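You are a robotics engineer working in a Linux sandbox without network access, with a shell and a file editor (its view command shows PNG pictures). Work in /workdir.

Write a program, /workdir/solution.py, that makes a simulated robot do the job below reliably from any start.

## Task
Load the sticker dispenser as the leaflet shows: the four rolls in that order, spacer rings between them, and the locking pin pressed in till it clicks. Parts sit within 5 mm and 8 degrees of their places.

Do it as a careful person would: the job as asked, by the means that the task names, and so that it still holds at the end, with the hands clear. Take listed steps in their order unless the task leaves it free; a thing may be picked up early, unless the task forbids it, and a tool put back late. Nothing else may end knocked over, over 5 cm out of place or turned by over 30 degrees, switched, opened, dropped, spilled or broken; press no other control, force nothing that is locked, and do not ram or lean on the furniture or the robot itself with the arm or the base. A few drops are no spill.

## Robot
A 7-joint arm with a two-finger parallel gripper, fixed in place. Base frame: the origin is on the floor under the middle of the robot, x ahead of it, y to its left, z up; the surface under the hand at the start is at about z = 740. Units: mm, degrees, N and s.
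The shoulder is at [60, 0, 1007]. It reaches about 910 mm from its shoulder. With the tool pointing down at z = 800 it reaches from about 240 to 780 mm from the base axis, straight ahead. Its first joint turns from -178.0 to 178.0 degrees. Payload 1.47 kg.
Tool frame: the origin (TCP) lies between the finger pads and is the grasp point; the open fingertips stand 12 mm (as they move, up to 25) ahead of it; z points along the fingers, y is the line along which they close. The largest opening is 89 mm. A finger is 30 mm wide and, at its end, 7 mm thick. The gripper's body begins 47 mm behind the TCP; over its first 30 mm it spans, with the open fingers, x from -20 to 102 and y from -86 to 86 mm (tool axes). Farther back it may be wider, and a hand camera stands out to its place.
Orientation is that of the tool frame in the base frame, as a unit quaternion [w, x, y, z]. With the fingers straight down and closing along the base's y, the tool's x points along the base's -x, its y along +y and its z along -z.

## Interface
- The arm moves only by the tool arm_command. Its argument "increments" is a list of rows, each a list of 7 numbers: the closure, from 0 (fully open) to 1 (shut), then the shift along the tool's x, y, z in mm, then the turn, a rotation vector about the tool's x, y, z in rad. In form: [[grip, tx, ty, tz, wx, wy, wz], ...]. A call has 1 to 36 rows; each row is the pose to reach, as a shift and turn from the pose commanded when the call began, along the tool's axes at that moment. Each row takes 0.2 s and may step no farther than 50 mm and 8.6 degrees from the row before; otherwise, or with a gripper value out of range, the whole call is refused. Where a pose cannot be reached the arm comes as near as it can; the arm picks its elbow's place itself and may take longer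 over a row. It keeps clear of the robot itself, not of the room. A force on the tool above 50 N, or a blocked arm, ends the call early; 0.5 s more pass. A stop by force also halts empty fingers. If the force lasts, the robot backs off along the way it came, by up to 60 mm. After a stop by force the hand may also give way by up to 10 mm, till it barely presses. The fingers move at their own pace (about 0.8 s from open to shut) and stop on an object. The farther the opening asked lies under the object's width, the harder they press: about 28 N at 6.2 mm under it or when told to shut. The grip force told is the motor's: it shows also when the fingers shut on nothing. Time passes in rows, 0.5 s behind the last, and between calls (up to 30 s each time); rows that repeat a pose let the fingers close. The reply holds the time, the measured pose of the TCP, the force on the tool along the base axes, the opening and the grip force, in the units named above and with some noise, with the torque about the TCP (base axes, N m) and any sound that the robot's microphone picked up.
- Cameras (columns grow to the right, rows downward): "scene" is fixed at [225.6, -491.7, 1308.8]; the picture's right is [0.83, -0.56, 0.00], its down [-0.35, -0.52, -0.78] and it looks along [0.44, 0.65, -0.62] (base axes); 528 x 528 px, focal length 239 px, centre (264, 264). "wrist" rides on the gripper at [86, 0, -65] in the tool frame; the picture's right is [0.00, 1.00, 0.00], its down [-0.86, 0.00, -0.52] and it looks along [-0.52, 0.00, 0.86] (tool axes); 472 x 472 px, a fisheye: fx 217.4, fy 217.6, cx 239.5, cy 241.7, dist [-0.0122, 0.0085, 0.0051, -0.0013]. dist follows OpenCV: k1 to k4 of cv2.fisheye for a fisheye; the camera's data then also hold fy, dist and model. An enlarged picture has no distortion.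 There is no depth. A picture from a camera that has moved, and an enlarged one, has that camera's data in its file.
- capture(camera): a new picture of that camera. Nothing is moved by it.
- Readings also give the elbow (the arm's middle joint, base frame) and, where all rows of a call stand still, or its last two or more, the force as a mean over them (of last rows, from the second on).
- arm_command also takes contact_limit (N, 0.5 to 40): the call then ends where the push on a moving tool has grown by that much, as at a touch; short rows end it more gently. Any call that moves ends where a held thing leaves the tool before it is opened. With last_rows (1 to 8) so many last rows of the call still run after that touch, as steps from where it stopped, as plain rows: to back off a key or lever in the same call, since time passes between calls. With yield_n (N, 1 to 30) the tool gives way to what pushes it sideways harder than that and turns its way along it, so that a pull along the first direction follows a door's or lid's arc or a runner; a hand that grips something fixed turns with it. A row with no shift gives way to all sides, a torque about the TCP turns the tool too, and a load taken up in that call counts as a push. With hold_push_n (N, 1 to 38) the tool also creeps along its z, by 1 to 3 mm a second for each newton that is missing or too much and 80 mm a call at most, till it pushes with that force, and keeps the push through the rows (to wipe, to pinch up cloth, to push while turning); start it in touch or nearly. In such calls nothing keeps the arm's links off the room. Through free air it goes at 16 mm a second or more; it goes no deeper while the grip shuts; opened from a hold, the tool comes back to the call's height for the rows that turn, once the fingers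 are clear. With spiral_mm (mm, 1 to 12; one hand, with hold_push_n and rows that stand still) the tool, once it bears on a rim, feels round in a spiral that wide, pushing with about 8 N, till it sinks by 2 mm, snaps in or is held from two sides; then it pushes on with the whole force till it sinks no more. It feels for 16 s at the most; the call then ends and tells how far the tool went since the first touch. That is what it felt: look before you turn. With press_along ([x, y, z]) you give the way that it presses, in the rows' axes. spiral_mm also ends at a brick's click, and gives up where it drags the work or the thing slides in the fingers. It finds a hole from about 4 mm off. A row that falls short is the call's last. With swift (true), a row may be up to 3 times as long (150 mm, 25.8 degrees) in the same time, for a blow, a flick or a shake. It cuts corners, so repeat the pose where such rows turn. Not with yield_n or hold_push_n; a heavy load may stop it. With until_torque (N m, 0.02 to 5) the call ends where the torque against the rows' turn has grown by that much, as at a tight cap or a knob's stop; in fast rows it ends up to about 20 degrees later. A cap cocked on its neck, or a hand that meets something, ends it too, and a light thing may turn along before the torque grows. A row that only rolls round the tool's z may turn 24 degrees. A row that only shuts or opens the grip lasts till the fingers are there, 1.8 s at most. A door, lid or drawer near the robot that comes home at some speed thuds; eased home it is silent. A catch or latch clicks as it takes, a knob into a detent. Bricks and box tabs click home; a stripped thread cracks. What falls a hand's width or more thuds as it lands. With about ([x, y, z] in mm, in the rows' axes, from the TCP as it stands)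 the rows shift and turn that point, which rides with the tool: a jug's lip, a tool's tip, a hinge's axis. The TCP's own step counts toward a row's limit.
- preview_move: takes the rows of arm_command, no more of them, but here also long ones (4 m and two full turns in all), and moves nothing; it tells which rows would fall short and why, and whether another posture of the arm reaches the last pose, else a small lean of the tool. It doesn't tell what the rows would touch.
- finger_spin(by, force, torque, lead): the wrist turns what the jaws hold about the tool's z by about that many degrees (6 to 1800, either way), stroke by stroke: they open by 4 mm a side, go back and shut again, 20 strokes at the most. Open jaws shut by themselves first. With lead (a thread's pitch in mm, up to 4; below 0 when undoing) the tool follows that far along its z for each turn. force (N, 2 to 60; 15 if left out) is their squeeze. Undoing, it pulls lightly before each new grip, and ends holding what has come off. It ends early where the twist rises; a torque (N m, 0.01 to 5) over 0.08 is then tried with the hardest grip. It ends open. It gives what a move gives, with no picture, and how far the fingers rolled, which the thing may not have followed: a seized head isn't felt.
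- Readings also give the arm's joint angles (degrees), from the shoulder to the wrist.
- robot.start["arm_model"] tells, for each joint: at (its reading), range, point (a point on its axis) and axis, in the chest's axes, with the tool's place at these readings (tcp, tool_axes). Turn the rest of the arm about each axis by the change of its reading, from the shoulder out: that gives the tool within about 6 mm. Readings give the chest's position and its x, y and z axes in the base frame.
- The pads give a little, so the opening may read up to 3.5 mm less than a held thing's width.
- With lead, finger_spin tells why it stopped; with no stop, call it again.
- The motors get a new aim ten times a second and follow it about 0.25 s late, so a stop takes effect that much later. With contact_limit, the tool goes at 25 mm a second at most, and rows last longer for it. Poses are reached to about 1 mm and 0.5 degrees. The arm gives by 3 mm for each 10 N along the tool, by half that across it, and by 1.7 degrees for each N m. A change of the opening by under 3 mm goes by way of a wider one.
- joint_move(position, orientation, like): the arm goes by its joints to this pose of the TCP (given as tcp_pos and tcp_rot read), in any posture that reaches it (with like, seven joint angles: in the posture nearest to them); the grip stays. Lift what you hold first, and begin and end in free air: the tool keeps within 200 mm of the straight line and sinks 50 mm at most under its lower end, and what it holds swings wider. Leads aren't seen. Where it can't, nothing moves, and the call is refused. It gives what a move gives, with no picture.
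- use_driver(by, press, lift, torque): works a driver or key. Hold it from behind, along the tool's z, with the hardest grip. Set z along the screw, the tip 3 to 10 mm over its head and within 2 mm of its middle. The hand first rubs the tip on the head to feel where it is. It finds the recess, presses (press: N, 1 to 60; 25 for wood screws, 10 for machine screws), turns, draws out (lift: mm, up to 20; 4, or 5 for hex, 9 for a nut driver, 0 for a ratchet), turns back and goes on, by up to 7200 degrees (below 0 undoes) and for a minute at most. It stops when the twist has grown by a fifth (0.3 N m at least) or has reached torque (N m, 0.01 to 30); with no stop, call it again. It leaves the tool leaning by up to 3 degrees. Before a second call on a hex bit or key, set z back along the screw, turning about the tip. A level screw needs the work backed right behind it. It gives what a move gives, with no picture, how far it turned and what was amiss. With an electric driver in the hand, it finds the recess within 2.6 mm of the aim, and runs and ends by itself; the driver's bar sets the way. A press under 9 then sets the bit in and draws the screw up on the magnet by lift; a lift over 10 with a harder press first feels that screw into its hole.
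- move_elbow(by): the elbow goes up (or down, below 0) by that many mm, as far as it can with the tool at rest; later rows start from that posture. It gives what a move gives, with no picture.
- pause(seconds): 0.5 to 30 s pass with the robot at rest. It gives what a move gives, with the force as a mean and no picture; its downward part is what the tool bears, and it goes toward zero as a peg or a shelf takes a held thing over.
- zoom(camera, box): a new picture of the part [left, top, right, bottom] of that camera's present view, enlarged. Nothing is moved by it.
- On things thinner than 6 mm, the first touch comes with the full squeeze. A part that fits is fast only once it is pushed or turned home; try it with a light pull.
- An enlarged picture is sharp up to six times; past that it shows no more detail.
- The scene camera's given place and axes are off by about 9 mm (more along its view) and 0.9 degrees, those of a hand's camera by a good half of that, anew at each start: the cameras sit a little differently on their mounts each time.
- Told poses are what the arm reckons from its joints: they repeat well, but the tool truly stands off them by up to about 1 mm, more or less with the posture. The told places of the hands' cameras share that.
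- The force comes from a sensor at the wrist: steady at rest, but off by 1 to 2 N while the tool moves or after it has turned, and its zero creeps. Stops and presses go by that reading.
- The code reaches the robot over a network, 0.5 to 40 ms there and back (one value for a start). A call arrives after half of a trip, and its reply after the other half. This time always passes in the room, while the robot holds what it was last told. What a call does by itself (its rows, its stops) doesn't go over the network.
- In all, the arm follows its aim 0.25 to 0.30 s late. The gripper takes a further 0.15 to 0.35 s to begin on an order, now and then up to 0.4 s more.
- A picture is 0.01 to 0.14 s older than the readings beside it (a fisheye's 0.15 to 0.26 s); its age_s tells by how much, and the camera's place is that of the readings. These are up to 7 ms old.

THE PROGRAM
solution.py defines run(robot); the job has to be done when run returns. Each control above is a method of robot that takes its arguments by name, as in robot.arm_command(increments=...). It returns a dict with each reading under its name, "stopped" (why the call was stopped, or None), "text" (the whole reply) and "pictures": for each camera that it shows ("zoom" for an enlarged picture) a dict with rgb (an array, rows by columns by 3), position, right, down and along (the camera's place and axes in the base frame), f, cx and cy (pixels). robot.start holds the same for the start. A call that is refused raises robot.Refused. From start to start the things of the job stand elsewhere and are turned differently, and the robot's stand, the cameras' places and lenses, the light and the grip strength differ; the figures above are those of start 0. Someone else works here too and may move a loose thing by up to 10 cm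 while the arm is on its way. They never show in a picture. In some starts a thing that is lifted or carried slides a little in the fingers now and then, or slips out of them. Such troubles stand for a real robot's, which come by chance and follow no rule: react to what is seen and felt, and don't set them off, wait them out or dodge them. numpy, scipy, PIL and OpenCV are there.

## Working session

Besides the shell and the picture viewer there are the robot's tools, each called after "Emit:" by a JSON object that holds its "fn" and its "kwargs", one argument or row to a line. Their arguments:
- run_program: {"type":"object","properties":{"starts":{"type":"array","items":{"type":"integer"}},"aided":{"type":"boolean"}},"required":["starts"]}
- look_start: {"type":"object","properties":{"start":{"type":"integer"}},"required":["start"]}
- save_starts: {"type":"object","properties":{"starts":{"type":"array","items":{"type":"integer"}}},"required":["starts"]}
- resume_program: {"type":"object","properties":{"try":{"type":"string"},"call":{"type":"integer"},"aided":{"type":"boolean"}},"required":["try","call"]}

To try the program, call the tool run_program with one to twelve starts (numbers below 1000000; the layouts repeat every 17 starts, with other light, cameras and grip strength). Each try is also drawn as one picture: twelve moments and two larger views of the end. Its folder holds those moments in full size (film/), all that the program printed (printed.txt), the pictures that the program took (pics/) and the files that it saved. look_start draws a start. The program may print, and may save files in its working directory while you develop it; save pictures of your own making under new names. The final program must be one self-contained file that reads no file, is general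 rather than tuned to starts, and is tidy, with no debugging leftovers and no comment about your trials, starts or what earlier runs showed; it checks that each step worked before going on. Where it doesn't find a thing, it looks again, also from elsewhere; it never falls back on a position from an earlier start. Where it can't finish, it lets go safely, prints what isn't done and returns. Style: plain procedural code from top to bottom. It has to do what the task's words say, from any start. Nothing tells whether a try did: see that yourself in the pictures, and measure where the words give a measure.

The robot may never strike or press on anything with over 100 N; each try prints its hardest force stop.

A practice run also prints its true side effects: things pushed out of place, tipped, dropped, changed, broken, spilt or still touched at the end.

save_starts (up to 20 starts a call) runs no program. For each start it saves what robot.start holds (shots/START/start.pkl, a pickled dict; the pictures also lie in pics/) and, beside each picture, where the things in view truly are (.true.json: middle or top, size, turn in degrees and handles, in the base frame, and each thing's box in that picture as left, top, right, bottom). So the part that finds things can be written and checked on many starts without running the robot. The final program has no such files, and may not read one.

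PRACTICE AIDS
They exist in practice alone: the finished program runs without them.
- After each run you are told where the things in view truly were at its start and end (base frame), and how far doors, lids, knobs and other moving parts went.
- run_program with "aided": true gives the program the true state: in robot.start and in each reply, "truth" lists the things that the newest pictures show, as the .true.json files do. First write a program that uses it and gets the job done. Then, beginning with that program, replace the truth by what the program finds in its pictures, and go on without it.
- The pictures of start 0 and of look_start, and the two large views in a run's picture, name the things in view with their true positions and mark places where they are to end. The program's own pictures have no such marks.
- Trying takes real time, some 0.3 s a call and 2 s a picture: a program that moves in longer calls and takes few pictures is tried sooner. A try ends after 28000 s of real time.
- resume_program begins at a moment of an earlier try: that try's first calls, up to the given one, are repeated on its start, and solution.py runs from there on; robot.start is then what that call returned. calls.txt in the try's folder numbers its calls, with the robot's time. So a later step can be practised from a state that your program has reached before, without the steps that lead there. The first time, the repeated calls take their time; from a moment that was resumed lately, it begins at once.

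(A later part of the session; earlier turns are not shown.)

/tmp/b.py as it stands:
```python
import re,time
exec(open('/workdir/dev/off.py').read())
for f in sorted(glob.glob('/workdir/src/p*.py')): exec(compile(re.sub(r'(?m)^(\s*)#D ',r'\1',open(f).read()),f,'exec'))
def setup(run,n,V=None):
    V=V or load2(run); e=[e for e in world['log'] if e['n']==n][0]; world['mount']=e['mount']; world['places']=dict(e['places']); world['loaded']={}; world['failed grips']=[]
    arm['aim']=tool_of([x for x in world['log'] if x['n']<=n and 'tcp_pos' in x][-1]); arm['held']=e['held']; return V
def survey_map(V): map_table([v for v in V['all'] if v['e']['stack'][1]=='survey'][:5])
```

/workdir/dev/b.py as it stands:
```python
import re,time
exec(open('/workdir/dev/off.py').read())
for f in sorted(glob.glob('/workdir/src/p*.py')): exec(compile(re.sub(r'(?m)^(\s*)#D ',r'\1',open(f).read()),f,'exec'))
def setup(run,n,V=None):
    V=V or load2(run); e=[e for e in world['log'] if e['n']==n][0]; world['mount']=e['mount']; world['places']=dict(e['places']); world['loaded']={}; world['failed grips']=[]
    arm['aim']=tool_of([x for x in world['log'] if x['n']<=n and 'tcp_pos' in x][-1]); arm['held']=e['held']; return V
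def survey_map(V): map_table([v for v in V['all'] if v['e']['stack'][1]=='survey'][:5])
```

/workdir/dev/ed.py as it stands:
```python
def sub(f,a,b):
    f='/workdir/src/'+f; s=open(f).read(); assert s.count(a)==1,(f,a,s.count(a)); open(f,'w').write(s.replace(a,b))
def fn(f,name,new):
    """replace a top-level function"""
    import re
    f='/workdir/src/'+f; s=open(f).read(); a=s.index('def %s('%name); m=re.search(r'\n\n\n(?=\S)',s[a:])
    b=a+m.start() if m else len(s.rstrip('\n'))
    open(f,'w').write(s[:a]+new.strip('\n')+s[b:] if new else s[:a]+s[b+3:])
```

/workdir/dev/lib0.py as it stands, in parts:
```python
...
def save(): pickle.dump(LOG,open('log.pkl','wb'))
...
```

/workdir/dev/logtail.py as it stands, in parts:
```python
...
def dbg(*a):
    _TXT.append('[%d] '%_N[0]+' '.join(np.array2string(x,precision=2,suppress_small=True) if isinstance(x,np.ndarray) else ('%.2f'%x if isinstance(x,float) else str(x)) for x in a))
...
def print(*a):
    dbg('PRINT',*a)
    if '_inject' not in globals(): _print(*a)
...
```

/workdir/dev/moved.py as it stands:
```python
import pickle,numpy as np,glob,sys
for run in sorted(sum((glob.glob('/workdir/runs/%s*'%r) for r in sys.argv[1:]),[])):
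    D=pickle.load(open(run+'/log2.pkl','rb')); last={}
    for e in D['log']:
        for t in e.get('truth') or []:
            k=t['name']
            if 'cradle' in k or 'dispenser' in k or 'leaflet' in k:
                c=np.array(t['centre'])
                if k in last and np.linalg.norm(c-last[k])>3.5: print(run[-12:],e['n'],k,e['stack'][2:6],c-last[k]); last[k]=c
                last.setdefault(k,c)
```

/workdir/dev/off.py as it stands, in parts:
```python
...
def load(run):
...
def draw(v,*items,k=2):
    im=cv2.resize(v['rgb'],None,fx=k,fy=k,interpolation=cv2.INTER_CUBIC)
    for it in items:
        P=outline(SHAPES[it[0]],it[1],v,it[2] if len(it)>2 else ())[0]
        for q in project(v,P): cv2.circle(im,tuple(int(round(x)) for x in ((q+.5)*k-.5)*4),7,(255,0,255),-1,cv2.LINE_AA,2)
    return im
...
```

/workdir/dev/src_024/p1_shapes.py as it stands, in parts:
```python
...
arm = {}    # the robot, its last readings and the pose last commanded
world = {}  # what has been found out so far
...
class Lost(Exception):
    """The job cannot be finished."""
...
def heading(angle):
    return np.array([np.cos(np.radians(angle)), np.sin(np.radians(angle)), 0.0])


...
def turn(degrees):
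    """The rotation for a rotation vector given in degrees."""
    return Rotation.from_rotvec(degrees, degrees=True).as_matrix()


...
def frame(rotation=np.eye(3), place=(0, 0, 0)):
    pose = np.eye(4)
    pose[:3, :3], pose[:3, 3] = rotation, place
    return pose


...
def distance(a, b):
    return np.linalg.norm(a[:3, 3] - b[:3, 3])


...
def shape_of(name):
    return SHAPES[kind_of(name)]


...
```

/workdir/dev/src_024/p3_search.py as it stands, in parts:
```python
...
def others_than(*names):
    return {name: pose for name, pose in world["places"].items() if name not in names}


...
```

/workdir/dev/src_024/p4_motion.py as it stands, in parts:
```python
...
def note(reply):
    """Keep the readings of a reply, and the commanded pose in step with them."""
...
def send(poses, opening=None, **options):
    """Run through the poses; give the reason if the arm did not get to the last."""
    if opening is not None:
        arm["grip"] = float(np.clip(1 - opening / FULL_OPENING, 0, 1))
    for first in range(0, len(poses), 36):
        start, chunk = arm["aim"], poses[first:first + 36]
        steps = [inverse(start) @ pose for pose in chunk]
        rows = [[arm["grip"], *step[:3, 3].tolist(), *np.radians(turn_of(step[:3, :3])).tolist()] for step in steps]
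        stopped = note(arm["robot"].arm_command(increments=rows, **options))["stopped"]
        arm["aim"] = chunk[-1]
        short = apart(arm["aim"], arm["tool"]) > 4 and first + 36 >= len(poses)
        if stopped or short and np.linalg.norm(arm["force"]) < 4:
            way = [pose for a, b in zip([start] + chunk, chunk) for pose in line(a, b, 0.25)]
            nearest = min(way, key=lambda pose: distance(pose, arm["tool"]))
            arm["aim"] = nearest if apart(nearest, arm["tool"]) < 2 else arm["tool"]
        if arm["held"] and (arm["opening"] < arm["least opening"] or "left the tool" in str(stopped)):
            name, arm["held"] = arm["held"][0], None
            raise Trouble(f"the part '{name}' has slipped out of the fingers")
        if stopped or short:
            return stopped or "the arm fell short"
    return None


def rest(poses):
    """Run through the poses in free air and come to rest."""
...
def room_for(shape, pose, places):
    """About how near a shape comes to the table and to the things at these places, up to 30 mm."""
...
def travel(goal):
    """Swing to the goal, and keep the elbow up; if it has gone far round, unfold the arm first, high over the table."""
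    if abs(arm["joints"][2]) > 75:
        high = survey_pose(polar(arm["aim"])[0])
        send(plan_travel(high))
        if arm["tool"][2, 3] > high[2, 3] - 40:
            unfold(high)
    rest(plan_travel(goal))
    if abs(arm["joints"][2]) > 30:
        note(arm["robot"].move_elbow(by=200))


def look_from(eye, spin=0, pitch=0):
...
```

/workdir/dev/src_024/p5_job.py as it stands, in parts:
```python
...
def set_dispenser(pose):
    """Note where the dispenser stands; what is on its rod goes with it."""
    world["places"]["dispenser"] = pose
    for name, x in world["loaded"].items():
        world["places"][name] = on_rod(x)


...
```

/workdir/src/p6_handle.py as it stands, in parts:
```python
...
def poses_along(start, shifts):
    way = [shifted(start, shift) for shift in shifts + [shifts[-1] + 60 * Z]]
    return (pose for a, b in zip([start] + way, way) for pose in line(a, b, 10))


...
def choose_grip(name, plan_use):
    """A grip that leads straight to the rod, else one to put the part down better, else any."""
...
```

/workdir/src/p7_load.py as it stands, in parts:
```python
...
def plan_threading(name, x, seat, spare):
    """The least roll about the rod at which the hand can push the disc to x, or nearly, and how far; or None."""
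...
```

Emit:
{"fn": "run_program", "kwargs": {
  "starts": [86,92,95,96,100,94,90,93,97,99],
  "aided": true
}}

```text
start 86: the program ran to its end; ended at 568 s after 274 calls; force stops 0; side effects: none; picture: runs/024_start86/film.png
truly, at the start (base frame, mm): sticker dispenser middle [502.0, -436.0, 794.0], turned -146.0 degrees; blue sticker roll middle [153.0, -535.0, 775.0], turned 144.0 degrees; spacer ring middle [522.0, -185.0, 777.0], turned -59.0 degrees; red sticker roll middle [224.0, -438.0, 775.0], turned 144.0 degrees; spacer ring middle [475.0, -213.0, 777.0], turned -59.0 degrees; yellow sticker roll middle [118.0, -583.0, 775.0], turned 144.0 degrees; spacer ring middle [427.0, -241.0, 777.0], turned -59.0 degrees; green sticker roll middle [189.0, -486.0, 775.0], turned 144.0 degrees; locking pin middle [80.0, -602.0, 758.0], turned -77.0 degrees; spacer cradle middle [475.0, -213.0, 747.0], turned -149.0 degrees
truly, at the end (base frame, mm): sticker dispenser middle [502.0, -436.0, 794.0], turned -145.0 degrees; blue sticker roll middle [576.0, -386.0, 814.0], turned 125.0 degrees; spacer ring middle [500.0, -438.0, 814.0], turned 125.0 degrees; red sticker roll middle [545.0, -407.0, 814.0], turned -55.0 degrees; spacer ring middle [530.0, -417.0, 814.0], turned 125.0 degrees; yellow sticker roll middle [515.0, -428.0, 814.0], turned -56.0 degrees; spacer ring middle [560.0, -396.0, 814.0], turned 125.0 degrees; green sticker roll middle [484.0, -449.0, 814.0], turned -55.0 degrees; locking pin middle [467.0, -460.0, 831.0], turned 130.0 degrees; leaflet middle [696.0, -599.0, 873.0], turned -152.0 degrees; spacer cradle middle [474.0, -213.0, 747.0], turned -149.0 degrees; roll cradle middle [159.0, -526.0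, 759.0], turned -126.0 degrees
Done: blue, ring 1, red, ring 2, yellow, ring 3, green and the pin are in place.

start 92: the program ran to its end; ended at 616 s after 291 calls; force stops 0; side effects: none; picture: runs/024_start92/film.png
truly, at the start (base frame, mm): sticker dispenser middle [647.0, 129.0, 794.0], turned -111.0 degrees; blue sticker roll middle [538.0, -185.0, 775.0], turned -162.0 degrees; spacer ring middle [631.0, 455.0, 777.0], turned -28.0 degrees; red sticker roll middle [500.0, -71.0, 775.0], turned -162.0 degrees; spacer ring middle [605.0, 407.0, 777.0], turned -28.0 degrees; yellow sticker roll middle [557.0, -242.0, 775.0], turned -162.0 degrees; spacer ring middle [579.0, 358.0, 777.0], turned -28.0 degrees; green sticker roll middle [519.0, -128.0, 775.0], turned -162.0 degrees
truly, at the end (base frame, mm): sticker dispenser middle [647.0, 129.0, 794.0], turned -111.0 degrees; blue sticker roll middle [679.0, 213.0, 814.0], turned -21.0 degrees; spacer ring middle [646.0, 127.0, 814.0], turned 159.0 degrees; red sticker roll middle [666.0, 179.0, 814.0], turned -21.0 degrees; spacer ring middle [659.0, 161.0, 814.0], turned 159.0 degrees; yellow sticker roll middle [652.0, 144.0, 814.0], turned -21.0 degrees; spacer ring middle [672.0, 196.0, 814.0], turned 159.0 degrees; green sticker roll middle [639.0, 109.0, 814.0], turned -21.0 degrees; locking pin middle [632.0, 90.0, 831.0], turned 132.0 degrees; leaflet middle [921.0, 208.0, 873.0], turned -97.0 degrees; roll cradle middle [533.0, -177.0, 759.0], turned -72.0 degrees; spacer cradle middle [604.0, 407.0, 747.0], turned -118.0 degrees
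Done: blue, ring 1, red, ring 2, yellow, ring 3, green and the pin are in place.

start 95: the program ran to its end; ended at 634 s after 294 calls; force stops 0; side effects: none; picture: runs/024_start95/film.png
truly, at the start (base frame, mm): sticker dispenser middle [407.0, -355.0, 794.0], turned -108.0 degrees; blue sticker roll middle [219.0, -606.0, 775.0], turned 123.0 degrees; spacer ring middle [682.0, -218.0, 777.0], turned -13.0 degrees; red sticker roll middle [319.0, -541.0, 775.0], turned 123.0 degrees; spacer ring middle [670.0, -271.0, 777.0], turned -13.0 degrees; yellow sticker roll middle [168.0, -639.0, 775.0], turned 123.0 degrees; spacer ring middle [657.0, -325.0, 777.0], turned -13.0 degrees; green sticker roll middle [269.0, -573.0, 775.0], turned 123.0 degrees; locking pin middle [149.0, -672.0, 758.0], turned -167.0 degrees; spacer cradle middle [670.0, -271.0, 747.0], turned -103.0 degrees
truly, at the end (base frame, mm): sticker dispenser middle [407.0, -355.0, 794.0], turned -108.0 degrees; blue sticker roll middle [434.0, -270.0, 814.0], turned -18.0 degrees; spacer ring middle [405.0, -358.0, 814.0], turned -13.0 degrees; red sticker roll middle [423.0, -305.0, 814.0], turned 162.0 degrees; spacer ring middle [417.0, -323.0, 814.0], turned 162.0 degrees; yellow sticker roll middle [411.0, -340.0, 814.0], turned -18.0 degrees; spacer ring middle [429.0, -287.0, 814.0], turned 162.0 degrees; green sticker roll middle [400.0, -377.0, 814.0], turned 162.0 degrees; locking pin middle [394.0, -395.0, 831.0], turned 172.0 degrees; leaflet middle [529.0, -666.0, 873.0], turned -142.0 degrees; roll cradle middle [227.0, -601.0, 759.0], turned -147.0 degrees; spacer cradle middle [669.0, -271.0, 747.0], turned -103.0 degrees
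Done: blue, ring 1, red, ring 2, yellow, ring 3, green and the pin are in place.

start 96: the program ran to its end; ended at 606 s after 302 calls; force stops 0; side effects: none; picture: runs/024_start96/film.png
truly, at the start (base frame, mm): sticker dispenser middle [532.0, 9.0, 794.0], turned 34.0 degrees; blue sticker roll middle [510.0, -318.0, 775.0], turned -159.0 degrees; spacer ring middle [409.0, 283.0, 777.0], turned 36.0 degrees; red sticker roll middle [466.0, -207.0, 775.0], turned -159.0 degrees; spacer ring middle [442.0, 239.0, 777.0], turned 36.0 degrees; yellow sticker roll middle [532.0, -374.0, 775.0], turned -159.0 degrees; spacer ring middle [474.0, 195.0, 777.0], turned 36.0 degrees; green sticker roll middle [488.0, -263.0, 775.0], turned -159.0 degrees; locking pin middle [579.0, -428.0, 754.0], turned 35.0 degrees; roll cradle middle [506.0, -309.0, 759.0], turned -69.0 degrees; spacer cradle middle [442.0, 239.0, 747.0], turned -54.0 degrees
truly, at the end (base frame, mm): sticker dispenser middle [532.0, 9.0, 794.0], turned 34.0 degrees; blue sticker roll middle [458.0, -41.0, 814.0], turned 124.0 degrees; spacer ring middle [535.0, 11.0, 814.0], turned -56.0 degrees; red sticker roll middle [489.0, -20.0, 814.0], turned 124.0 degrees; spacer ring middle [504.0, -10.0, 814.0], turned 124.0 degrees; yellow sticker roll middle [520.0, 1.0, 814.0], turned 124.0 degrees; spacer ring middle [474.0, -30.0, 814.0], turned 124.0 degrees; green sticker roll middle [550.0, 22.0, 814.0], turned -56.0 degrees; locking pin middle [567.0, 33.0, 831.0], turned -21.0 degrees; leaflet middle [829.0, -73.0, 873.0], turned -83.0 degrees; spacer cradle middle [441.0, 239.0, 747.0], turned -54.0 degrees; roll cradle middle [506.0, -310.0, 759.0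], turned -69.0 degrees
Done: blue, ring 1, red, ring 2, yellow, ring 3, green and the pin are in place.

start 100: the program ran to its end; ended at 602 s after 297 calls; force stops 0; side effects: none; picture: runs/024_start100/film.png
truly, at the start (base frame, mm): sticker dispenser middle [628.0, 51.0, 794.0], turned 18.0 degrees; blue sticker roll middle [609.0, -221.0, 775.0], turned -174.0 degrees; spacer ring middle [612.0, 413.0, 777.0], turned -34.0 degrees; red sticker roll middle [597.0, -101.0, 775.0], turned -174.0 degrees; spacer ring middle [581.0, 368.0, 777.0], turned -34.0 degrees; yellow sticker roll middle [615.0, -280.0, 775.0], turned -174.0 degrees; spacer ring middle [550.0, 322.0, 777.0], turned -34.0 degrees; green sticker roll middle [603.0, -161.0, 775.0], turned -174.0 degrees; locking pin middle [603.0, -362.0, 752.0], turned -145.0 degrees
truly, at the end (base frame, mm): sticker dispenser middle [628.0, 51.0, 794.0], turned 18.0 degrees; blue sticker roll middle [543.0, 22.0, 814.0], turned 108.0 degrees; spacer ring middle [631.0, 52.0, 814.0], turned 108.0 degrees; red sticker roll middle [578.0, 34.0, 814.0], turned 108.0 degrees; spacer ring middle [596.0, 40.0, 814.0], turned -72.0 degrees; yellow sticker roll middle [613.0, 46.0, 814.0], turned 108.0 degrees; spacer ring middle [561.0, 28.0, 814.0], turned 108.0 degrees; green sticker roll middle [649.0, 58.0, 814.0], turned 108.0 degrees; locking pin middle [668.0, 64.0, 831.0], turned -17.0 degrees; leaflet middle [931.0, 138.0, 873.0], turned -101.0 degrees; roll cradle middle [608.0, -211.0, 759.0], turned -84.0 degrees; spacer cradle middle [579.0, 369.0, 747.0], turned -124.0 degrees
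Done: blue, ring 1, red, ring 2, yellow, ring 3, green and the pin are in place.

start 94: the program ran to its end; ended at 912 s after 433 calls; force stops 0; side effects: none; picture: runs/024_start94/film.png
truly, at the start (base frame, mm): sticker dispenser middle [464.0, -415.0, 794.0], turned -20.0 degrees; blue sticker roll middle [174.0, -681.0, 775.0], turned 128.0 degrees; spacer ring middle [680.0, -266.0, 777.0], turned -46.0 degrees; red sticker roll middle [268.0, -607.0, 775.0], turned 128.0 degrees; spacer ring middle [640.0, -304.0, 777.0], turned -46.0 degrees; yellow sticker roll middle [127.0, -719.0, 775.0], turned 128.0 degrees; spacer ring middle [600.0, -342.0, 777.0], turned -46.0 degrees; green sticker roll middle [221.0, -644.0, 775.0], turned 128.0 degrees; locking pin middle [71.0, -778.0, 771.0], turned -109.0 degrees; spacer cradle middle [640.0, -304.0, 747.0], turned -136.0 degrees
truly, at the end (base frame, mm): sticker dispenser middle [463.0, -414.0, 794.0], turned -20.0 degrees; blue sticker roll middle [380.0, -383.0, 814.0], turned 70.0 degrees; spacer ring middle [466.0, -415.0, 814.0], turned -110.0 degrees; red sticker roll middle [414.0, -396.0, 814.0], turned 70.0 degrees; spacer ring middle [432.0, -402.0, 814.0], turned -110.0 degrees; yellow sticker roll middle [449.0, -409.0, 814.0], turned 70.0 degrees; spacer ring middle [397.0, -389.0, 814.0], turned -110.0 degrees; green sticker roll middle [484.0, -422.0, 814.0], turned -110.0 degrees; locking pin middle [503.0, -429.0, 831.0], turned 119.0 degrees; spacer cradle middle [640.0, -304.0, 747.0], turned -137.0 degrees; leaflet middle [650.0, -654.0, 873.0], turned -122.0 degrees
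Trying again: the part 'blue' has slipped out of the fingers
Trying again: something holds back the part 'blue'
Trying again: something holds back the part 'blue'
Trying again: the part 'pin' has slipped out of the fingers
Done: blue, ring 1, red, ring 2, yellow, ring 3, green and the pin are in place.

start 90: the program ran to its end; ended at 675 s after 328 calls; force stops 0; side effects: none; picture: runs/024_start90/film.png
truly, at the start (base frame, mm): sticker dispenser middle [632.0, -341.0, 794.0], turned -140.0 degrees; blue sticker roll middle [337.0, -567.0, 775.0], turned 154.0 degrees; spacer ring middle [693.0, -102.0, 777.0], turned -46.0 degrees; red sticker roll middle [389.0, -459.0, 775.0], turned 154.0 degrees; spacer ring middle [654.0, -140.0, 777.0], turned -46.0 degrees; yellow sticker roll middle [311.0, -621.0, 775.0], turned 154.0 degrees; spacer ring middle [615.0, -179.0, 777.0], turned -46.0 degrees; green sticker roll middle [363.0, -513.0, 775.0], turned 154.0 degrees; locking pin middle [286.0, -673.0, 782.0], turned -116.0 degrees; roll cradle middle [341.0, -558.0, 759.0], turned -116.0 degrees
truly, at the end (base frame, mm): sticker dispenser middle [632.0, -341.0, 794.0], turned -140.0 degrees; blue sticker roll middle [700.0, -283.0, 814.0], turned 130.0 degrees; spacer ring middle [629.0, -343.0, 814.0], turned 130.0 degrees; red sticker roll middle [672.0, -307.0, 814.0], turned -50.0 degrees; spacer ring middle [658.0, -319.0, 814.0], turned 130.0 degrees; yellow sticker roll middle [644.0, -331.0, 814.0], turned 130.0 degrees; spacer ring middle [686.0, -296.0, 814.0], turned 130.0 degrees; green sticker roll middle [615.0, -355.0, 814.0], turned 131.0 degrees; locking pin middle [600.0, -368.0, 831.0], turned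 155.0 degrees; leaflet middle [749.0, -587.0, 873.0], turned -133.0 degrees; spacer cradle middle [655.0, -141.0, 747.0], turned -136.0 degrees; roll cradle middle [341.0, -558.0, 759.0], turned -116.0 degrees
Looking again: the looks at the dispenser do not agree
Trying again: the part 'red' has slipped out of the fingers
Done: blue, ring 1, red, ring 2, yellow, ring 3, green and the pin are in place.

start 93: the program ran to its end; ended at 630 s after 334 calls; force stops 0; side effects: none; picture: runs/024_start93/film.png
truly, at the start (base frame, mm): sticker dispenser middle [678.0, 203.0, 794.0], turned 27.0 degrees; blue sticker roll middle [747.0, -103.0, 775.0], turned 169.0 degrees; spacer ring middle [624.0, 480.0, 777.0], turned -26.0 degrees; red sticker roll middle [770.0, 14.0, 775.0], turned 169.0 degrees; spacer ring middle [600.0, 430.0, 777.0], turned -26.0 degrees; yellow sticker roll middle [736.0, -162.0, 775.0], turned 169.0 degrees; spacer ring middle [576.0, 381.0, 777.0], turned -26.0 degrees; green sticker roll middle [759.0, -44.0, 775.0], turned 169.0 degrees
truly, at the end (base frame, mm): sticker dispenser middle [678.0, 203.0, 794.0], turned 27.0 degrees; blue sticker roll middle [598.0, 163.0, 814.0], turned 117.0 degrees; spacer ring middle [681.0, 205.0, 814.0], turned -63.0 degrees; red sticker roll middle [631.0, 180.0, 814.0], turned 117.0 degrees; spacer ring middle [648.0, 188.0, 814.0], turned 117.0 degrees; yellow sticker roll middle [664.0, 196.0, 814.0], turned 117.0 degrees; spacer ring middle [615.0, 171.0, 814.0], turned 117.0 degrees; green sticker roll middle [697.0, 213.0, 814.0], turned 117.0 degrees; locking pin middle [715.0, 222.0, 831.0], turned -33.0 degrees; leaflet middle [970.0, 125.0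, 873.0], turned -101.0 degrees; spacer cradle middle [601.0, 430.0, 747.0], turned -116.0 degrees; roll cradle middle [750.0, -94.0, 759.0], turned -101.0 degrees
Trying again: the part 'blue' has slipped out of the fingers
Done: blue, ring 1, red, ring 2, yellow, ring 3, green and the pin are in place.

start 97: the program ran to its end; ended at 568 s after 278 calls; force stops 0; side effects: none; picture: runs/024_start97/film.png
truly, at the start (base frame, mm): sticker dispenser middle [580.0, -381.0, 794.0], turned -8.0 degrees; blue sticker roll middle [340.0, -625.0, 775.0], turned 116.0 degrees; spacer ring middle [705.0, -71.0, 777.0], turned -9.0 degrees; red sticker roll middle [448.0, -573.0, 775.0], turned 116.0 degrees; spacer ring middle [697.0, -126.0, 777.0], turned -9.0 degrees; yellow sticker roll middle [286.0, -651.0, 775.0], turned 116.0 degrees; spacer ring middle [688.0, -180.0, 777.0], turned -9.0 degrees; green sticker roll middle [394.0, -599.0, 775.0], turned 116.0 degrees; locking pin middle [224.0, -705.0, 771.0], turned 14.0 degrees; roll cradle middle [349.0, -620.0, 759.0], turned -154.0 degrees
truly, at the end (base frame, mm): sticker dispenser middle [580.0, -381.0, 794.0], turned -8.0 degrees; blue sticker roll middle [491.0, -368.0, 814.0], turned -98.0 degrees; spacer ring middle [583.0, -381.0, 814.0], turned -98.0 degrees; red sticker roll middle [528.0, -374.0, 814.0], turned -98.0 degrees; spacer ring middle [546.0, -376.0, 814.0], turned -98.0 degrees; yellow sticker roll middle [565.0, -379.0, 814.0], turned -98.0 degrees; spacer ring middle [510.0, -371.0, 814.0], turned -98.0 degrees; green sticker roll middle [601.0, -384.0, 814.0], turned -98.0 degrees; locking pin middle [622.0, -387.0, 832.0], turned 102.0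 degrees; leaflet middle [727.0, -623.0, 873.0], turned -127.0 degrees; spacer cradle middle [697.0, -126.0, 747.0], turned -99.0 degrees; roll cradle middle [349.0, -621.0, 759.0], turned -154.0 degrees
Done: blue, ring 1, red, ring 2, yellow, ring 3, green and the pin are in place.

start 99: the program ran to its end; ended at 564 s after 281 calls; force stops 0; side effects: none; picture: runs/024_start99/film.png
truly, at the start (base frame, mm): sticker dispenser middle [441.0, -497.0, 794.0], turned -79.0 degrees; blue sticker roll middle [152.0, -672.0, 775.0], turned 144.0 degrees; spacer ring middle [688.0, -321.0, 777.0], turned -62.0 degrees; red sticker roll middle [223.0, -576.0, 775.0], turned 144.0 degrees; spacer ring middle [640.0, -347.0, 777.0], turned -62.0 degrees; yellow sticker roll middle [117.0, -721.0, 775.0], turned 144.0 degrees; spacer ring middle [591.0, -373.0, 777.0], turned -62.0 degrees; green sticker roll middle [188.0, -624.0, 775.0], turned 144.0 degrees; locking pin middle [105.0, -768.0, 782.0], turned -108.0 degrees; spacer cradle middle [640.0, -347.0, 747.0], turned -152.0 degrees
truly, at the end (base frame, mm): sticker dispenser middle [441.0, -497.0, 794.0], turned -79.0 degrees; blue sticker roll middle [424.0, -409.0, 814.0], turned 11.0 degrees; spacer ring middle [441.0, -500.0, 814.0], turned 11.0 degrees; red sticker roll middle [431.0, -446.0, 814.0], turned 11.0 degrees; spacer ring middle [434.0, -464.0, 814.0], turned 11.0 degrees; yellow sticker roll middle [438.0, -482.0, 814.0], turned 11.0 degrees; spacer ring middle [428.0, -428.0, 814.0], turned -169.0 degrees; green sticker roll middle [444.0, -519.0, 814.0], turned 11.0 degrees; locking pin middle [448.0, -539.0, 831.0], turned -128.0 degrees; leaflet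 middle [600.0, -725.0, 873.0], turned -126.0 degrees; spacer cradle middle [639.0, -346.0, 747.0], turned -152.0 degrees; roll cradle middle [158.0, -664.0, 759.0], turned -126.0 degrees
Done: blue, ring 1, red, ring 2, yellow, ring 3, green and the pin are in place.
```

```bash
cd /workdir; cp -r src dev/src_024; awk -F'[][]' '$2>=33 && $2<=135' runs/024_start94/mylog.txt | sed -E 's/arm_command //; s/<load_disc//; s/ J \[.*\]  / /' | grep -v "capture\|zoom\|travel<survey\|move_elbow\|set_opening<rec\|travel<look\|core\|recover<" | cut -c1-175 | head -75; python3 dev/moved.py 024
```

```text
[33] set_opening<close_on<pick_up 1 [179.8, -678.0, 900.3] F [-0.2, 0.5, 0.0] w 70.80 
[34] rest<move<close_on<pick_up 5 [180.0, -678.0, 835.4] F [-0.3, 0.7, -0.2] w 70.80 
[35] refit blue 0.85769683 [-0.17 -0.33  0.18] 0.04
[36] rest<move<close_on<pick_up 3 [179.8, -677.8, 829.4] F [0.0, 0.6, -0.1] w 70.80 
[37] <genexpr><feel<close_on<pick_up 11 [178.9, -679.1, 774.8] F [0.3, -0.2, -0.2] w 70.80 
[38] set_opening<close_on<pick_up 1 [178.5, -678.9, 776.0] F [-0.1, -0.2, 2.3] w 53.50 
[39] <genexpr><feel<<genexpr><pick_up 11 [178.6, -678.5, 830.2] F [0.2, -0.2, -0.4] w 53.50 
[39] carry 1 17 129 -0.94
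[40] rest<travel<thread_disc 19 [543.8, -443.3, 868.1] F [0.5, 0.1, 0.1] w 53.50 
[41] dispenser 0.95513093 [ 0.49 -0.11  0.  ] 0.09
[42] held blue 0.96153843 [-0.18 -0.68 -0.72] [-0.01 -0.11 -0.36]
[42] held blue 0.96153843 [-0.21 -0.67 -0.71] [-0.01 -0.12 -0.36]
[43] rest<move<thread_disc 3 [543.6, -442.9, 860.9] F [0.3, 0.3, -0.3] w 53.50 
[44] <genexpr><feel<thread_disc 9 [544.5, -443.2, 815.7] F [0.2, -0.2, -0.1] w 53.50 
[45] held blue 0.92762023 [0.04 0.08 0.08] [ 0.   -0.    0.06]
[45] held blue 0.92759883 [0.03 0.08 0.09] [ 0.   -0.    0.06]
[46] dispenser 0.9745732 [-0.46 -0.09  0.  ] -0.04
[47] rest<move<thread_disc 3 [544.4, -443.3, 816.0] F [0.3, 0.1, -0.3] w 53.50 
[48] ease_in<thread_disc 36 [535.8, -440.6, 821.9] F [0.1, 1.0, 5.4] w 37.50 stopped in row 8: the force on the tool changed by as much as was asked; the commanded pos
[48] PRINT Trying again: the part 'blue' has slipped out of the fingers
[53] dispenser 0.8648809 [0.26 0.21 0.  ] -0.01
[53] on rod blue 0.15003225 0.21 [55.39  0.22 -1.31] -89.50
[55] dispenser 0.87576574 [-0.22 -0.15  0.  ] 0.01
[55] on rod blue 0.3121822 0.20 [52.59 -0.14 -1.31] -89.50
[57] dispenser 0.8609739 [0.11 0.1  0.  ] -0.07
[57] on rod blue 0.24283567 0.07 [59.74  0.43 -1.29] -89.50
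[68] green [ 221.63 -646.09  770.99] [0.79 0.61 0.01]
[68] red [ 269.74 -606.85  774.81] [ 0.79  0.61 -0.01]
[68] ring 1 [ 600.46 -341.56  774.87] [0.73 0.68 0.02]
[68] ring 2 [ 639.46 -304.1   774.51] [ 0.73  0.69 -0.03]
[68] ring 3 [ 680.29 -265.08  773.54] [0.73 0.69 0.02]
[68] blue [ 530.26 -440.24  775.87] [-0.95  0.3   0.07]
[68] yellow [ 128.64 -718.93  773.75] [0.79 0.61 0.01]
[68] cradle 0.62056416 [ 182.07 -673.81  740.12] -141.29
[68] tray 0.62821126 [ 638.65 -304.08  739.12] -136.17
[72] look blue 0.7496558 0.79 [ 528.55 -440.76  779.14] [-0.94  0.33 -0.02]
[72] grip blue 22 [-1.  0.  0.] [4.6 0.  6. ] 54.00 {'opening': np.float64(71.0), 'backward': True} 14 1.08 [array([ 0.,  0., 55.])]
[73] rest<travel<close_on<pick_up 27 [532.6, -441.8, 900.1] F [0.1, -0.2, -0.4] w 88.50 
[75] set_opening<close_on<pick_up 1 [532.4, -441.5, 899.9] F [-0.1, 0.0, -0.4] w 71.50 
[76] rest<move<close_on<pick_up 4 [532.4, -441.6, 845.5] F [-0.1, -0.1, -0.8] w 71.50 
[77] refit blue 0.960809 [ 0.1   0.05 -0.54] 0.15
[78] rest<move<close_on<pick_up 3 [532.3, -441.7, 839.7] F [0.1, 0.3, -0.6] w 71.50 
[79] <genexpr><feel<close_on<pick_up 11 [532.5, -441.7, 785.2] F [-0.3, -0.5, 0.1] w 71.50 
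[80] set_opening<close_on<pick_up 1 [532.6, -442.0, 785.6] F [-0.1, -0.6, 0.0] w 52.80 
[81] <genexpr><feel<<genexpr><pick_up 11 [532.7, -441.6, 785.6] F [0.3, -0.3, 0.6] w 52.80 stopped in row 2: the force on the tool changed by as much as was asked; the command
[82] <genexpr><feel<<genexpr><pick_up 11 [533.3, -441.9, 786.0] F [0.3, 0.0, -0.4] w 52.80 stopped in row 2: the force on the tool changed by as much as was asked; the command
[83] <genexpr><feel<pick_up 1 [533.3, -441.8, 786.0] F [0.0, -0.1, 0.0] w 52.80 
[84] set_opening<give_up_grip<pick_up 1 [533.3, -441.8, 786.0] F [0.0, 0.0, -0.1] w 70.80 
[84] PRINT Trying again: something holds back the part 'blue'
[99] green [ 221.55 -646.1   770.89] [0.78 0.63 0.01]
[99] red [ 269.26 -606.49  775.09] [ 0.78  0.63 -0.01]
[99] ring 1 [ 600.6  -341.72  775.39] [0.71 0.7  0.01]
[99] ring 2 [ 639.34 -304.02  774.97] [ 0.72  0.69 -0.02]
[99] ring 3 [ 680.2  -265.09  773.63] [0.72 0.69 0.01]
[99] blue [ 529.13 -440.22  779.31] [-0.95  0.3   0.05]
[99] yellow [ 128.36 -718.82  774.04] [0.79 0.61 0.  ]
[99] cradle 0.6308044 [ 181.7  -673.89  739.38] 38.23
[99] tray 0.6252037 [ 638.84 -304.13  739.05] -136.05
[103] look blue 0.7652882 0.78 [ 528.53 -440.39  778.44] [-0.95  0.32 -0.03]
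[103] grip blue 1 [1. 0. 0.] [-4.6  0.   6. ] 54.00 {'opening': np.float64(71.0), 'backward': True} 14 1.51 [array([ 0.,  0., 55.])]
[104] rest<travel<close_on<pick_up 4 [531.5, -441.0, 899.6] F [-0.7, 0.1, -0.2] w 88.80 
[105] set_opening<close_on<pick_up 1 [530.7, -441.5, 900.1] F [-0.5, 0.5, -0.4] w 70.80 
[106] rest<move<close_on<pick_up 4 [531.1, -441.8, 844.2] F [-0.6, 0.0, -0.2] w 70.80 
[107] refit blue 0.8369622 [ 0.44 -0.23 -0.19] 0.84
[108] rest<move<close_on<pick_up 3 [531.3, -441.8, 838.2] F [-0.5, 0.0, -0.3] w 70.80 
[109] <genexpr><feel<close_on<pick_up 11 [532.1, -441.8, 783.9] F [0.1, 0.0, -0.2] w 70.80 
[110] set_opening<close_on<pick_up 1 [532.2, -442.2, 784.0] F [-0.1, 0.1, 0.2] w 52.80 
[111] <genexpr><feel<<genexpr><pick_up 11 [532.2, -441.4, 784.6] F [0.1, -0.3, -0.2] w 52.80 stopped in row 2: the force on the tool changed by as much as was asked; the comma
[112] <genexpr><feel<<genexpr><pick_up 11 [532.6, -441.5, 785.8] F [1.4, -0.3, 0.1] w 52.80 stopped in row 2: the force on the tool changed by as much as was asked; the comman
[113] <genexpr><feel<pick_up 1 [532.5, -441.6, 784.2] F [-0.4, -0.1, 0.3] w 52.80 
[114] set_opening<give_up_grip<pick_up 1 [532.6, -441.5, 784.2] F [-0.3, 0.2, 0.2] w 70.80 
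[114] PRINT Trying again: something holds back the part 'blue'
[121] look blue 0.74616104 0.83 [ 528.5  -440.82  778.65] [-0.95  0.33 -0.02]
[121] grip blue 23 [-1.  0.  0.] [ 4.6  0.  10. ] 54.00 {'opening': np.float64(71.0), 'backward': True} 14 12.05 [array([ 0.,  0., 55.])]
[122] rest<travel<close_on<pick_up 15 [527.0, -455.9, 899.7] F [0.2, 0.0, 0.0] w 88.80 
```

```bash
cd /workdir; grep -E "calibrated|\] leaflet|\] dispenser" runs/024_start90/mylog.txt | head -7 | cut -c1-200; grep -h calibrated runs/02[34]*/mylog.txt | cut -c1-150
```

```text
[13] leaflet 0.58 [ 684.88 -534.64  734.74]
[13] dispenser 0.5848644 [ 637.31 -346.19  738.89]
[24] calibrated [0.92 0.91 0.82 0.18 0.89] [-0.69  7.66 -0.13] [ 632.04 -341.39  739.86] -139.93
[34] leaflet 0.62 [ 686.74 -535.13  738.86]
[34] dispenser 0.5941011 [ 641.64 -345.62  742.26]
[46] calibrated [0.88 0.92 0.93 0.92 0.93] [-1.04  7.91 -0.86] [ 632.1  -341.37  740.52] -139.73
[63] dispenser 0.84672165 [ 0.12 -0.22  0.  ] -0.09
[23] calibrated [0.87 0.91 0.8  0.94 0.93] [-3.47  2.41 -0.41] [555.47  69.5  740.15] -111.67
[26] calibrated [0.95 0.91 0.83 0.87 0.87] [-3.15 -1.78  8.06] [ 502.31 -437.32  740.33] -145.68
[25] calibrated [0.77 0.87 0.88 0.97 0.9 ] [ 5.3  -1.56  2.55] [520.89 152.21 740.05] 174.86
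[23] calibrated [0.66 0.78 0.93 0.85 0.84] [-3.59 -2.99 -4.08] [566.41  -8.03 740.01] -22.54
[24] calibrated [0.87 0.73 0.91 0.92 0.89] [-3.6   0.14 12.95] [564.36 182.41 740.28] 163.95
[23] calibrated [0.82 0.82 0.87 0.87 0.88] [ 0.48 -0.27  0.81] [ 628.2  -215.36  739.71] -151.55
[24] calibrated [0.77 0.85 0.86 0.94 0.9 ] [ -0.66   0.25 -11.55] [646.49 130.32 739.68] -110.94
[24] calibrated [0.8  0.9  0.94 0.84 0.7 ] [1.46 2.13 4.87] [623.48  78.18 739.61] -146.03
[23] calibrated [0.88 0.87 0.95 0.89 0.8 ] [4.64 1.53 0.19] [628.4   49.69 739.91] 18.47
[24] calibrated [0.76 0.77 0.94 0.88 0.81] [ 1.47 -3.99 12.19] [ 567.63 -406.58  740.4 ] -174.18
[23] calibrated [0.88 0.82 0.94 0.93 0.85] [2.56 5.11 3.36] [626.95  51.05 740.25] 18.38
[26] calibrated [0.94 0.93 0.87 0.65 0.86] [3.82 0.1  0.58] [ 500.9  -436.09  740.46] -145.88
[24] calibrated [0.92 0.91 0.82 0.18 0.89] [-0.69  7.66 -0.13] [ 632.04 -341.39  739.86] -139.93
[46] calibrated [0.88 0.92 0.93 0.92 0.93] [-1.04  7.91 -0.86] [ 632.1  -341.37  740.52] -139.73
[24] calibrated [0.67 0.81 0.94 0.93 0.94] [-0.74 -1.49 -8.13] [645.43 129.17 740.09] -110.79
[24] calibrated [0.9  0.92 0.93 0.81 0.8 ] [-2.85  2.13  4.03] [677.86 202.07 740.6 ] 26.45
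[24] calibrated [0.85 0.8  0.94 0.88 0.75] [-2.64 -4.29 -8.67] [ 463.15 -414.66  740.11] -20.24
[23] calibrated [0.95 0.75 0.9  0.92 0.92] [1.64 3.31 2.61] [ 405.81 -355.46  740.27] -108.17
[23] calibrated [0.84 0.9  0.92 0.81 0.89] [ 1.23 -0.3  12.78] [531.39   8.8  740.57] 34.27
[24] calibrated [0.87 0.88 0.91 0.85 0.79] [-3.28  3.99 -6.93] [ 579.09 -381.5   740.68] -8.05
[26] calibrated [0.81 0.85 0.92 0.54 0.82] [ 3.05 -2.15 -3.  ] [ 439.48 -497.21  740.51] -79.43
```

```bash
cd /workdir; cat > /tmp/e6.py <<'E'
exec(open('/workdir/dev/ed.py').read())
fn('p6_handle.py','plan_exits','''
def plan_exits(name, obstacles):
    """The ways, as shifts, that take a part into the open: straight up, or else first out from under something.

    Those with room to spare come first.
    """
    shape, pose, exits = shape_of(name), world["places"][name], []

    def is_free(shifts, things, least):
        return all(room_for(shape, at, things) > least for at in poses_along(pose, shifts) if distance(at, pose) > 5)

    for least in 1.5, min(0, room_for(shape, pose, obstacles)) - 0.7:
        if is_free([55 * Z], others_than(name, "cradle", "tray"), max(least, 2 * least)):
            return exits + [[55 * Z]]
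        found = []
        for rise, direction in product((30, 3), map(heading, range(0, 360, 30))):
            detours = ([rise * Z, rise * Z + length * direction, 55 * Z + length * direction] for length in (20, 45, 75, 110))
            found += islice((shifts for shifts in detours if is_free(shifts, obstacles, least)), 1)
        exits += sorted(found, key=lambda shifts: np.linalg.norm(shifts[-1]) - 2 * shifts[0][2])
    return exits
''')
E
python3 /tmp/e6.py; cat > /tmp/t.py <<'E'
exec(open('/tmp/b.py').read())
V=setup('024_start94',73); survey_map(V); world['loaded']={}
t=time.time(); ex=plan_exits('blue',others_than('blue')); print(time.time()-t,len(ex),[np.round(e[-2] if len(e)>1 else e[0]) for e in ex[:6]])
g=choose_grip('blue',lambda seat,spare: plan_threading('blue',-89.5,seat,spare))
V=setup('023_start68',307); print(plan_exits('pin',others_than('pin')))
V=setup('024_start90',47); vs=[v for v in V['all'] if 'calibrate' in v['e']['stack'][:2]]
for v in vs[:5]: print(v['n'],v['e']['pics']['zoom'].get('age_s'),[ (e['n'],e['call'],e.get('tcp_pos')) for e in world['log'] if v['n']-2<=e['n']<v['n']])
ims=[draw(v,('dispenser',world['places']['dispenser']),k=1) for v in (vs[2],vs[3])]
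Image.fromarray(np.hstack([cv2.resize(i,(600,600)) for i in ims])).save('/tmp/o.png')
E
python3 /tmp/t.py | cut -c1-260
```

```text
0.07299518585205078 6 [array([20.,  0.,  3.]), array([17., 10.,  3.]), array([ -0., -20.,   3.]), array([ 10., -17.,   3.]), array([ 17., -10.,   3.]), array([ 0.,  0., 55.])]
grip blue 22 [-1.  0.  0.] [4.6 0.  6. ] 54.0 {'opening': np.float64(71.0), 'backward': True} 14 1.08 [array([20.,  0., 55.])]
[[array([ 0.,  0., 55.])]]
15 0.226 [(13, 'capture', None), (14, 'arm_command', [671.1, -307.0, 938.1])]
17 0.229 [(15, 'zoom', None), (16, 'arm_command', [691.1, -378.8, 921.4])]
19 0.233 [(17, 'zoom', None), (18, 'arm_command', [572.2, -306.6, 944.1])]
22 0.22 [(20, 'arm_command', [643.6, -324.8, 943.0]), (21, 'move_elbow', [643.6, -325.6, 944.0])]
24 0.212 [(22, 'zoom', None), (23, 'arm_command', [618.0, -394.7, 938.1])]
```

View /tmp/o.png

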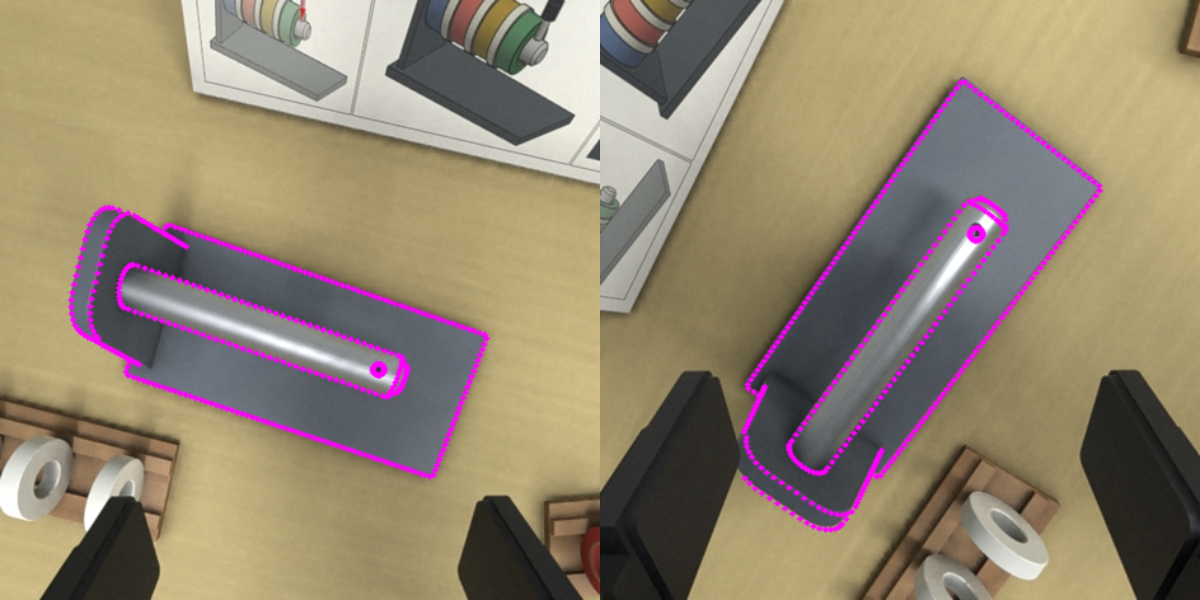

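```bash
cd /workdir; python3 - <<'E'
import pickle,glob,re,numpy as np
A={True:[],False:[]}
for run in glob.glob('/workdir/runs/02[34]*')+glob.glob('/workdir/runs/019*'):
    L={e['n']:e for e in pickle.load(open(run+'/log2.pkl','rb'))['log']}
    for m in re.finditer(r'\[(\d+)\] calibrated \[(.*?)\]',open(run+'/mylog.txt').read()):
        z=[n for n in L if n<=int(m[1]) and L[n]['call']=='zoom'][-5:]
        for n,s in zip(z,m[2].split()): A[L[n-1]['call']=='move_elbow'].append(float(s))
for k,v in A.items(): print('after move_elbow' if k else 'after rest',len(v),np.mean(v).round(2),sorted(v)[:8])
E
```

```text
after move_elbow 22 0.82 [0.18, 0.54, 0.65, 0.69, 0.8, 0.83, 0.85, 0.86]
after rest 123 0.87 [0.66, 0.67, 0.7, 0.7, 0.73, 0.74, 0.75, 0.75]
```

```bash
cd /workdir; cat > /tmp/e7.py <<'E'
exec(open('/workdir/dev/ed.py').read())
sub('p4_motion.py','''        note(arm["robot"].move_elbow(by=200))
''','''        note(arm["robot"].move_elbow(by=200))
        rest([arm["aim"]])
''')
E
python3 /tmp/e7.py; cat > dev/shift.py <<'E'


# ---- practice only: make the believed place of a thing wrong, as if it had been moved
_S={'rng':None,'n':0,'seen':set()}
def _wrong(pose):
    r=_S['rng']; d=heading(r.uniform(0,360))*r.uniform(12,100); dbg('SHIFT',d)
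    return frame(turn(Z*r.uniform(-15,15))@pose[:3,:3],pose[:3,3]+d)
def _hook(fname,what,p):
    old=globals()[fname]
    def new(*a):
        if _S['rng'] is None: _S['rng']=np.random.default_rng(int(arm['robot'].start['pictures']['wrist']['rgb'].sum()))
        if _N[0]>900: raise Lost('cap')
        key=fname,a[0] if a else 'pin'
        if key not in _S['seen'] and _S['rng'].random()<p:
            dbg('HOOK',key)
            if what=='dispenser': set_dispenser(_wrong(world['places']['dispenser']))
            elif a[0] in world['places']: world['places'][a[0]]=_wrong(world['places'][a[0]])
        _S['seen'].add(key)
        return old(*a)
    globals()[fname]=new
for _f,_w,_p in ('thread_disc','dispenser',.3),('look_at_rod','dispenser',.15),('start_pin','dispenser',.7),('press_pin','dispenser',.5),('pick_up','part',.3),('find_disc','part',.2): _hook(_f,_w,_p)
E
dev/build.sh log dev/shift.py
```

```text
1791 solution.py
```

Emit:
{"fn": "run_program", "kwargs": {
  "starts": [102,103,110,111],
  "aided": true
}}

```text
start 102: the program ran to its end; ended at 1089 s after 439 calls; force stops 0; side effects: sd red on the floor; sd spacer2 on the floor; picture: runs/025_start102/film.png
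truly, at the start (base frame, mm): sticker dispenser middle [555.0, 69.0, 794.0], turned -112.0 degrees; blue sticker roll middle [442.0, -248.0, 775.0], turned -180.0 degrees; spacer ring middle [559.0, 404.0, 777.0], turned 27.0 degrees; red sticker roll middle [441.0, -128.0, 775.0], turned -180.0 degrees; spacer ring middle [584.0, 355.0, 777.0], turned 27.0 degrees; yellow sticker roll middle [443.0, -308.0, 775.0], turned -180.0 degrees; spacer ring middle [609.0, 306.0, 777.0], turned 27.0 degrees; green sticker roll middle [442.0, -188.0, 775.0], turned -180.0 degrees; locking pin middle [443.0, -365.0, 782.0], turned -90.0 degrees; roll cradle middle [442.0, -238.0, 759.0], turned -90.0 degrees
truly, at the end (base frame, mm): sticker dispenser middle [555.0, 69.0, 794.0], turned -112.0 degrees; blue sticker roll middle [589.0, 152.0, 814.0], turned -22.0 degrees; spacer ring middle [559.0, 404.0, 777.0], turned 27.0 degrees; red sticker roll middle [353.0, -546.0, 27.0], turned 95.0 degrees; spacer ring middle [582.0, 135.0, 814.0], turned -22.0 degrees; yellow sticker roll middle [442.0, -308.0, 775.0], turned 1.0 degrees; green sticker roll middle [440.0, -188.0, 775.0], turned 1.0 degrees; locking pin middle [443.0, -365.0, 782.0], turned -89.0 degrees; spacer cradle middle [584.0, 355.0, 747.0], turned -63.0 degrees; leaflet middle [843.0, 135.0, 873.0], turned -82.0 degrees
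Trying again: the last look does not show the part 'blue'
Trying again: the part 'blue' has slipped out of the fingers
Trying again: the part 'blue' has slipped out of the fingers
Trying again: the part 'blue' has slipped out of the fingers
Trying again: the part 'ring 1' has slipped out of the fingers
Trying again: the part 'red' has slipped out of the fingers
Not done: the part 'red' is not to be found. Still to be put on: red, ring 2, yellow, ring 3, green, pin.

start 103: the program ran to its end; ended at 1025 s after 493 calls; force stops 0; side effects: none; picture: runs/025_start103/film.png
truly, at the start (base frame, mm): sticker dispenser middle [502.0, -436.0, 794.0], turned -146.0 degrees; blue sticker roll middle [153.0, -535.0, 775.0], turned 144.0 degrees; spacer ring middle [522.0, -185.0, 777.0], turned -59.0 degrees; red sticker roll middle [224.0, -438.0, 775.0], turned 144.0 degrees; spacer ring middle [475.0, -213.0, 777.0], turned -59.0 degrees; yellow sticker roll middle [118.0, -583.0, 775.0], turned 144.0 degrees; spacer ring middle [427.0, -241.0, 777.0], turned -59.0 degrees; green sticker roll middle [189.0, -486.0, 775.0], turned 144.0 degrees; locking pin middle [80.0, -602.0, 758.0], turned -77.0 degrees; spacer cradle middle [475.0, -213.0, 747.0], turned -149.0 degrees
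truly, at the end (base frame, mm): sticker dispenser middle [502.0, -436.0, 794.0], turned -145.0 degrees; blue sticker roll middle [576.0, -386.0, 814.0], turned -55.0 degrees; spacer ring middle [499.0, -438.0, 814.0], turned 125.0 degrees; red sticker roll middle [545.0, -407.0, 814.0], turned 124.0 degrees; spacer ring middle [530.0, -417.0, 814.0], turned 125.0 degrees; yellow sticker roll middle [514.0, -428.0, 814.0], turned -56.0 degrees; spacer ring middle [560.0, -396.0, 814.0], turned 125.0 degrees; green sticker roll middle [484.0, -449.0, 814.0], turned -55.0 degrees; locking pin middle [467.0, -460.0, 831.0], turned 130.0 degrees; leaflet middle [696.0, -599.0, 873.0], turned -152.0 degrees; spacer cradle middle [473.0, -212.0, 747.0], turned -149.0 degrees; roll cradle middle [159.0, -526.0, 759.0], turned -126.0 degrees
Trying again: the last look does not show the part 'blue'
Trying again: the last look does not show the part 'ring 1'
Trying again: the last look does not show the part 'red'
Done: blue, ring 1, red, ring 2, yellow, ring 3, green and the pin are in place.

start 110: the program ran to its end; ended at 1032 s after 465 calls; force stops 0; side effects: none; picture: runs/025_start110/film.png
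truly, at the start (base frame, mm): sticker dispenser middle [678.0, 203.0, 794.0], turned 27.0 degrees; blue sticker roll middle [747.0, -103.0, 775.0], turned 169.0 degrees; spacer ring middle [624.0, 480.0, 777.0], turned -26.0 degrees; red sticker roll middle [770.0, 14.0, 775.0], turned 169.0 degrees; spacer ring middle [600.0, 430.0, 777.0], turned -26.0 degrees; yellow sticker roll middle [736.0, -162.0, 775.0], turned 169.0 degrees; spacer ring middle [576.0, 381.0, 777.0], turned -26.0 degrees; green sticker roll middle [759.0, -44.0, 775.0], turned 169.0 degrees; locking pin middle [724.0, -218.0, 782.0], turned -101.0 degrees
truly, at the end (base frame, mm): 
Trying again: the part 'blue' has slipped out of the fingers
Trying again: the part 'ring 1' is not lined up with the rod
Trying again: the last look does not show the part 'ring 3'
Trying again: the part 'ring 3' has slipped out of the fingers
Not done: the part 'ring 3' is not to be found. Still to be put on: ring 3, green, pin.

start 111: the program ran to its end; ended at 1355 s after 615 calls; force stops 0; side effects: none; picture: runs/025_start111/film.png
truly, at the start (base frame, mm): sticker dispenser middle [464.0, -415.0, 794.0], turned -20.0 degrees; blue sticker roll middle [174.0, -681.0, 775.0], turned 128.0 degrees; spacer ring middle [680.0, -266.0, 777.0], turned -46.0 degrees; red sticker roll middle [268.0, -607.0, 775.0], turned 128.0 degrees; spacer ring middle [640.0, -304.0, 777.0], turned -46.0 degrees; yellow sticker roll middle [127.0, -719.0, 775.0], turned 128.0 degrees; spacer ring middle [600.0, -342.0, 777.0], turned -46.0 degrees; green sticker roll middle [221.0, -644.0, 775.0], turned 128.0 degrees; locking pin middle [71.0, -778.0, 771.0], turned -109.0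 degrees
truly, at the end (base frame, mm): sticker dispenser middle [502.0, -416.0, 794.0], turned -24.0 degrees; blue sticker roll middle [420.0, -379.0, 814.0], turned 66.0 degrees; spacer ring middle [471.0, -402.0, 814.0], turned 65.0 degrees; red sticker roll middle [454.0, -395.0, 814.0], turned 66.0 degrees; spacer ring middle [437.0, -387.0, 814.0], turned 66.0 degrees; yellow sticker roll middle [488.0, -410.0, 814.0], turned 66.0 degrees; spacer ring middle [208.0, 78.0, 52.0], turned 166.0 degrees; green sticker roll middle [221.0, -644.0, 775.0], turned 128.0 degrees; locking pin middle [71.0, -778.0, 771.0], turned -109.0 degrees
Trying again: the last look does not show the part 'blue'
Trying again: the part 'ring 1' has slipped out of the fingers
Trying again: the last look does not show the part 'red'
Trying again: the part 'red' has slipped out of the fingers
Trying again: the part 'red' has slipped out of the fingers
Not done: the part 'ring 3' is not to be found. Still to be put on: ring 3, green, pin.
```

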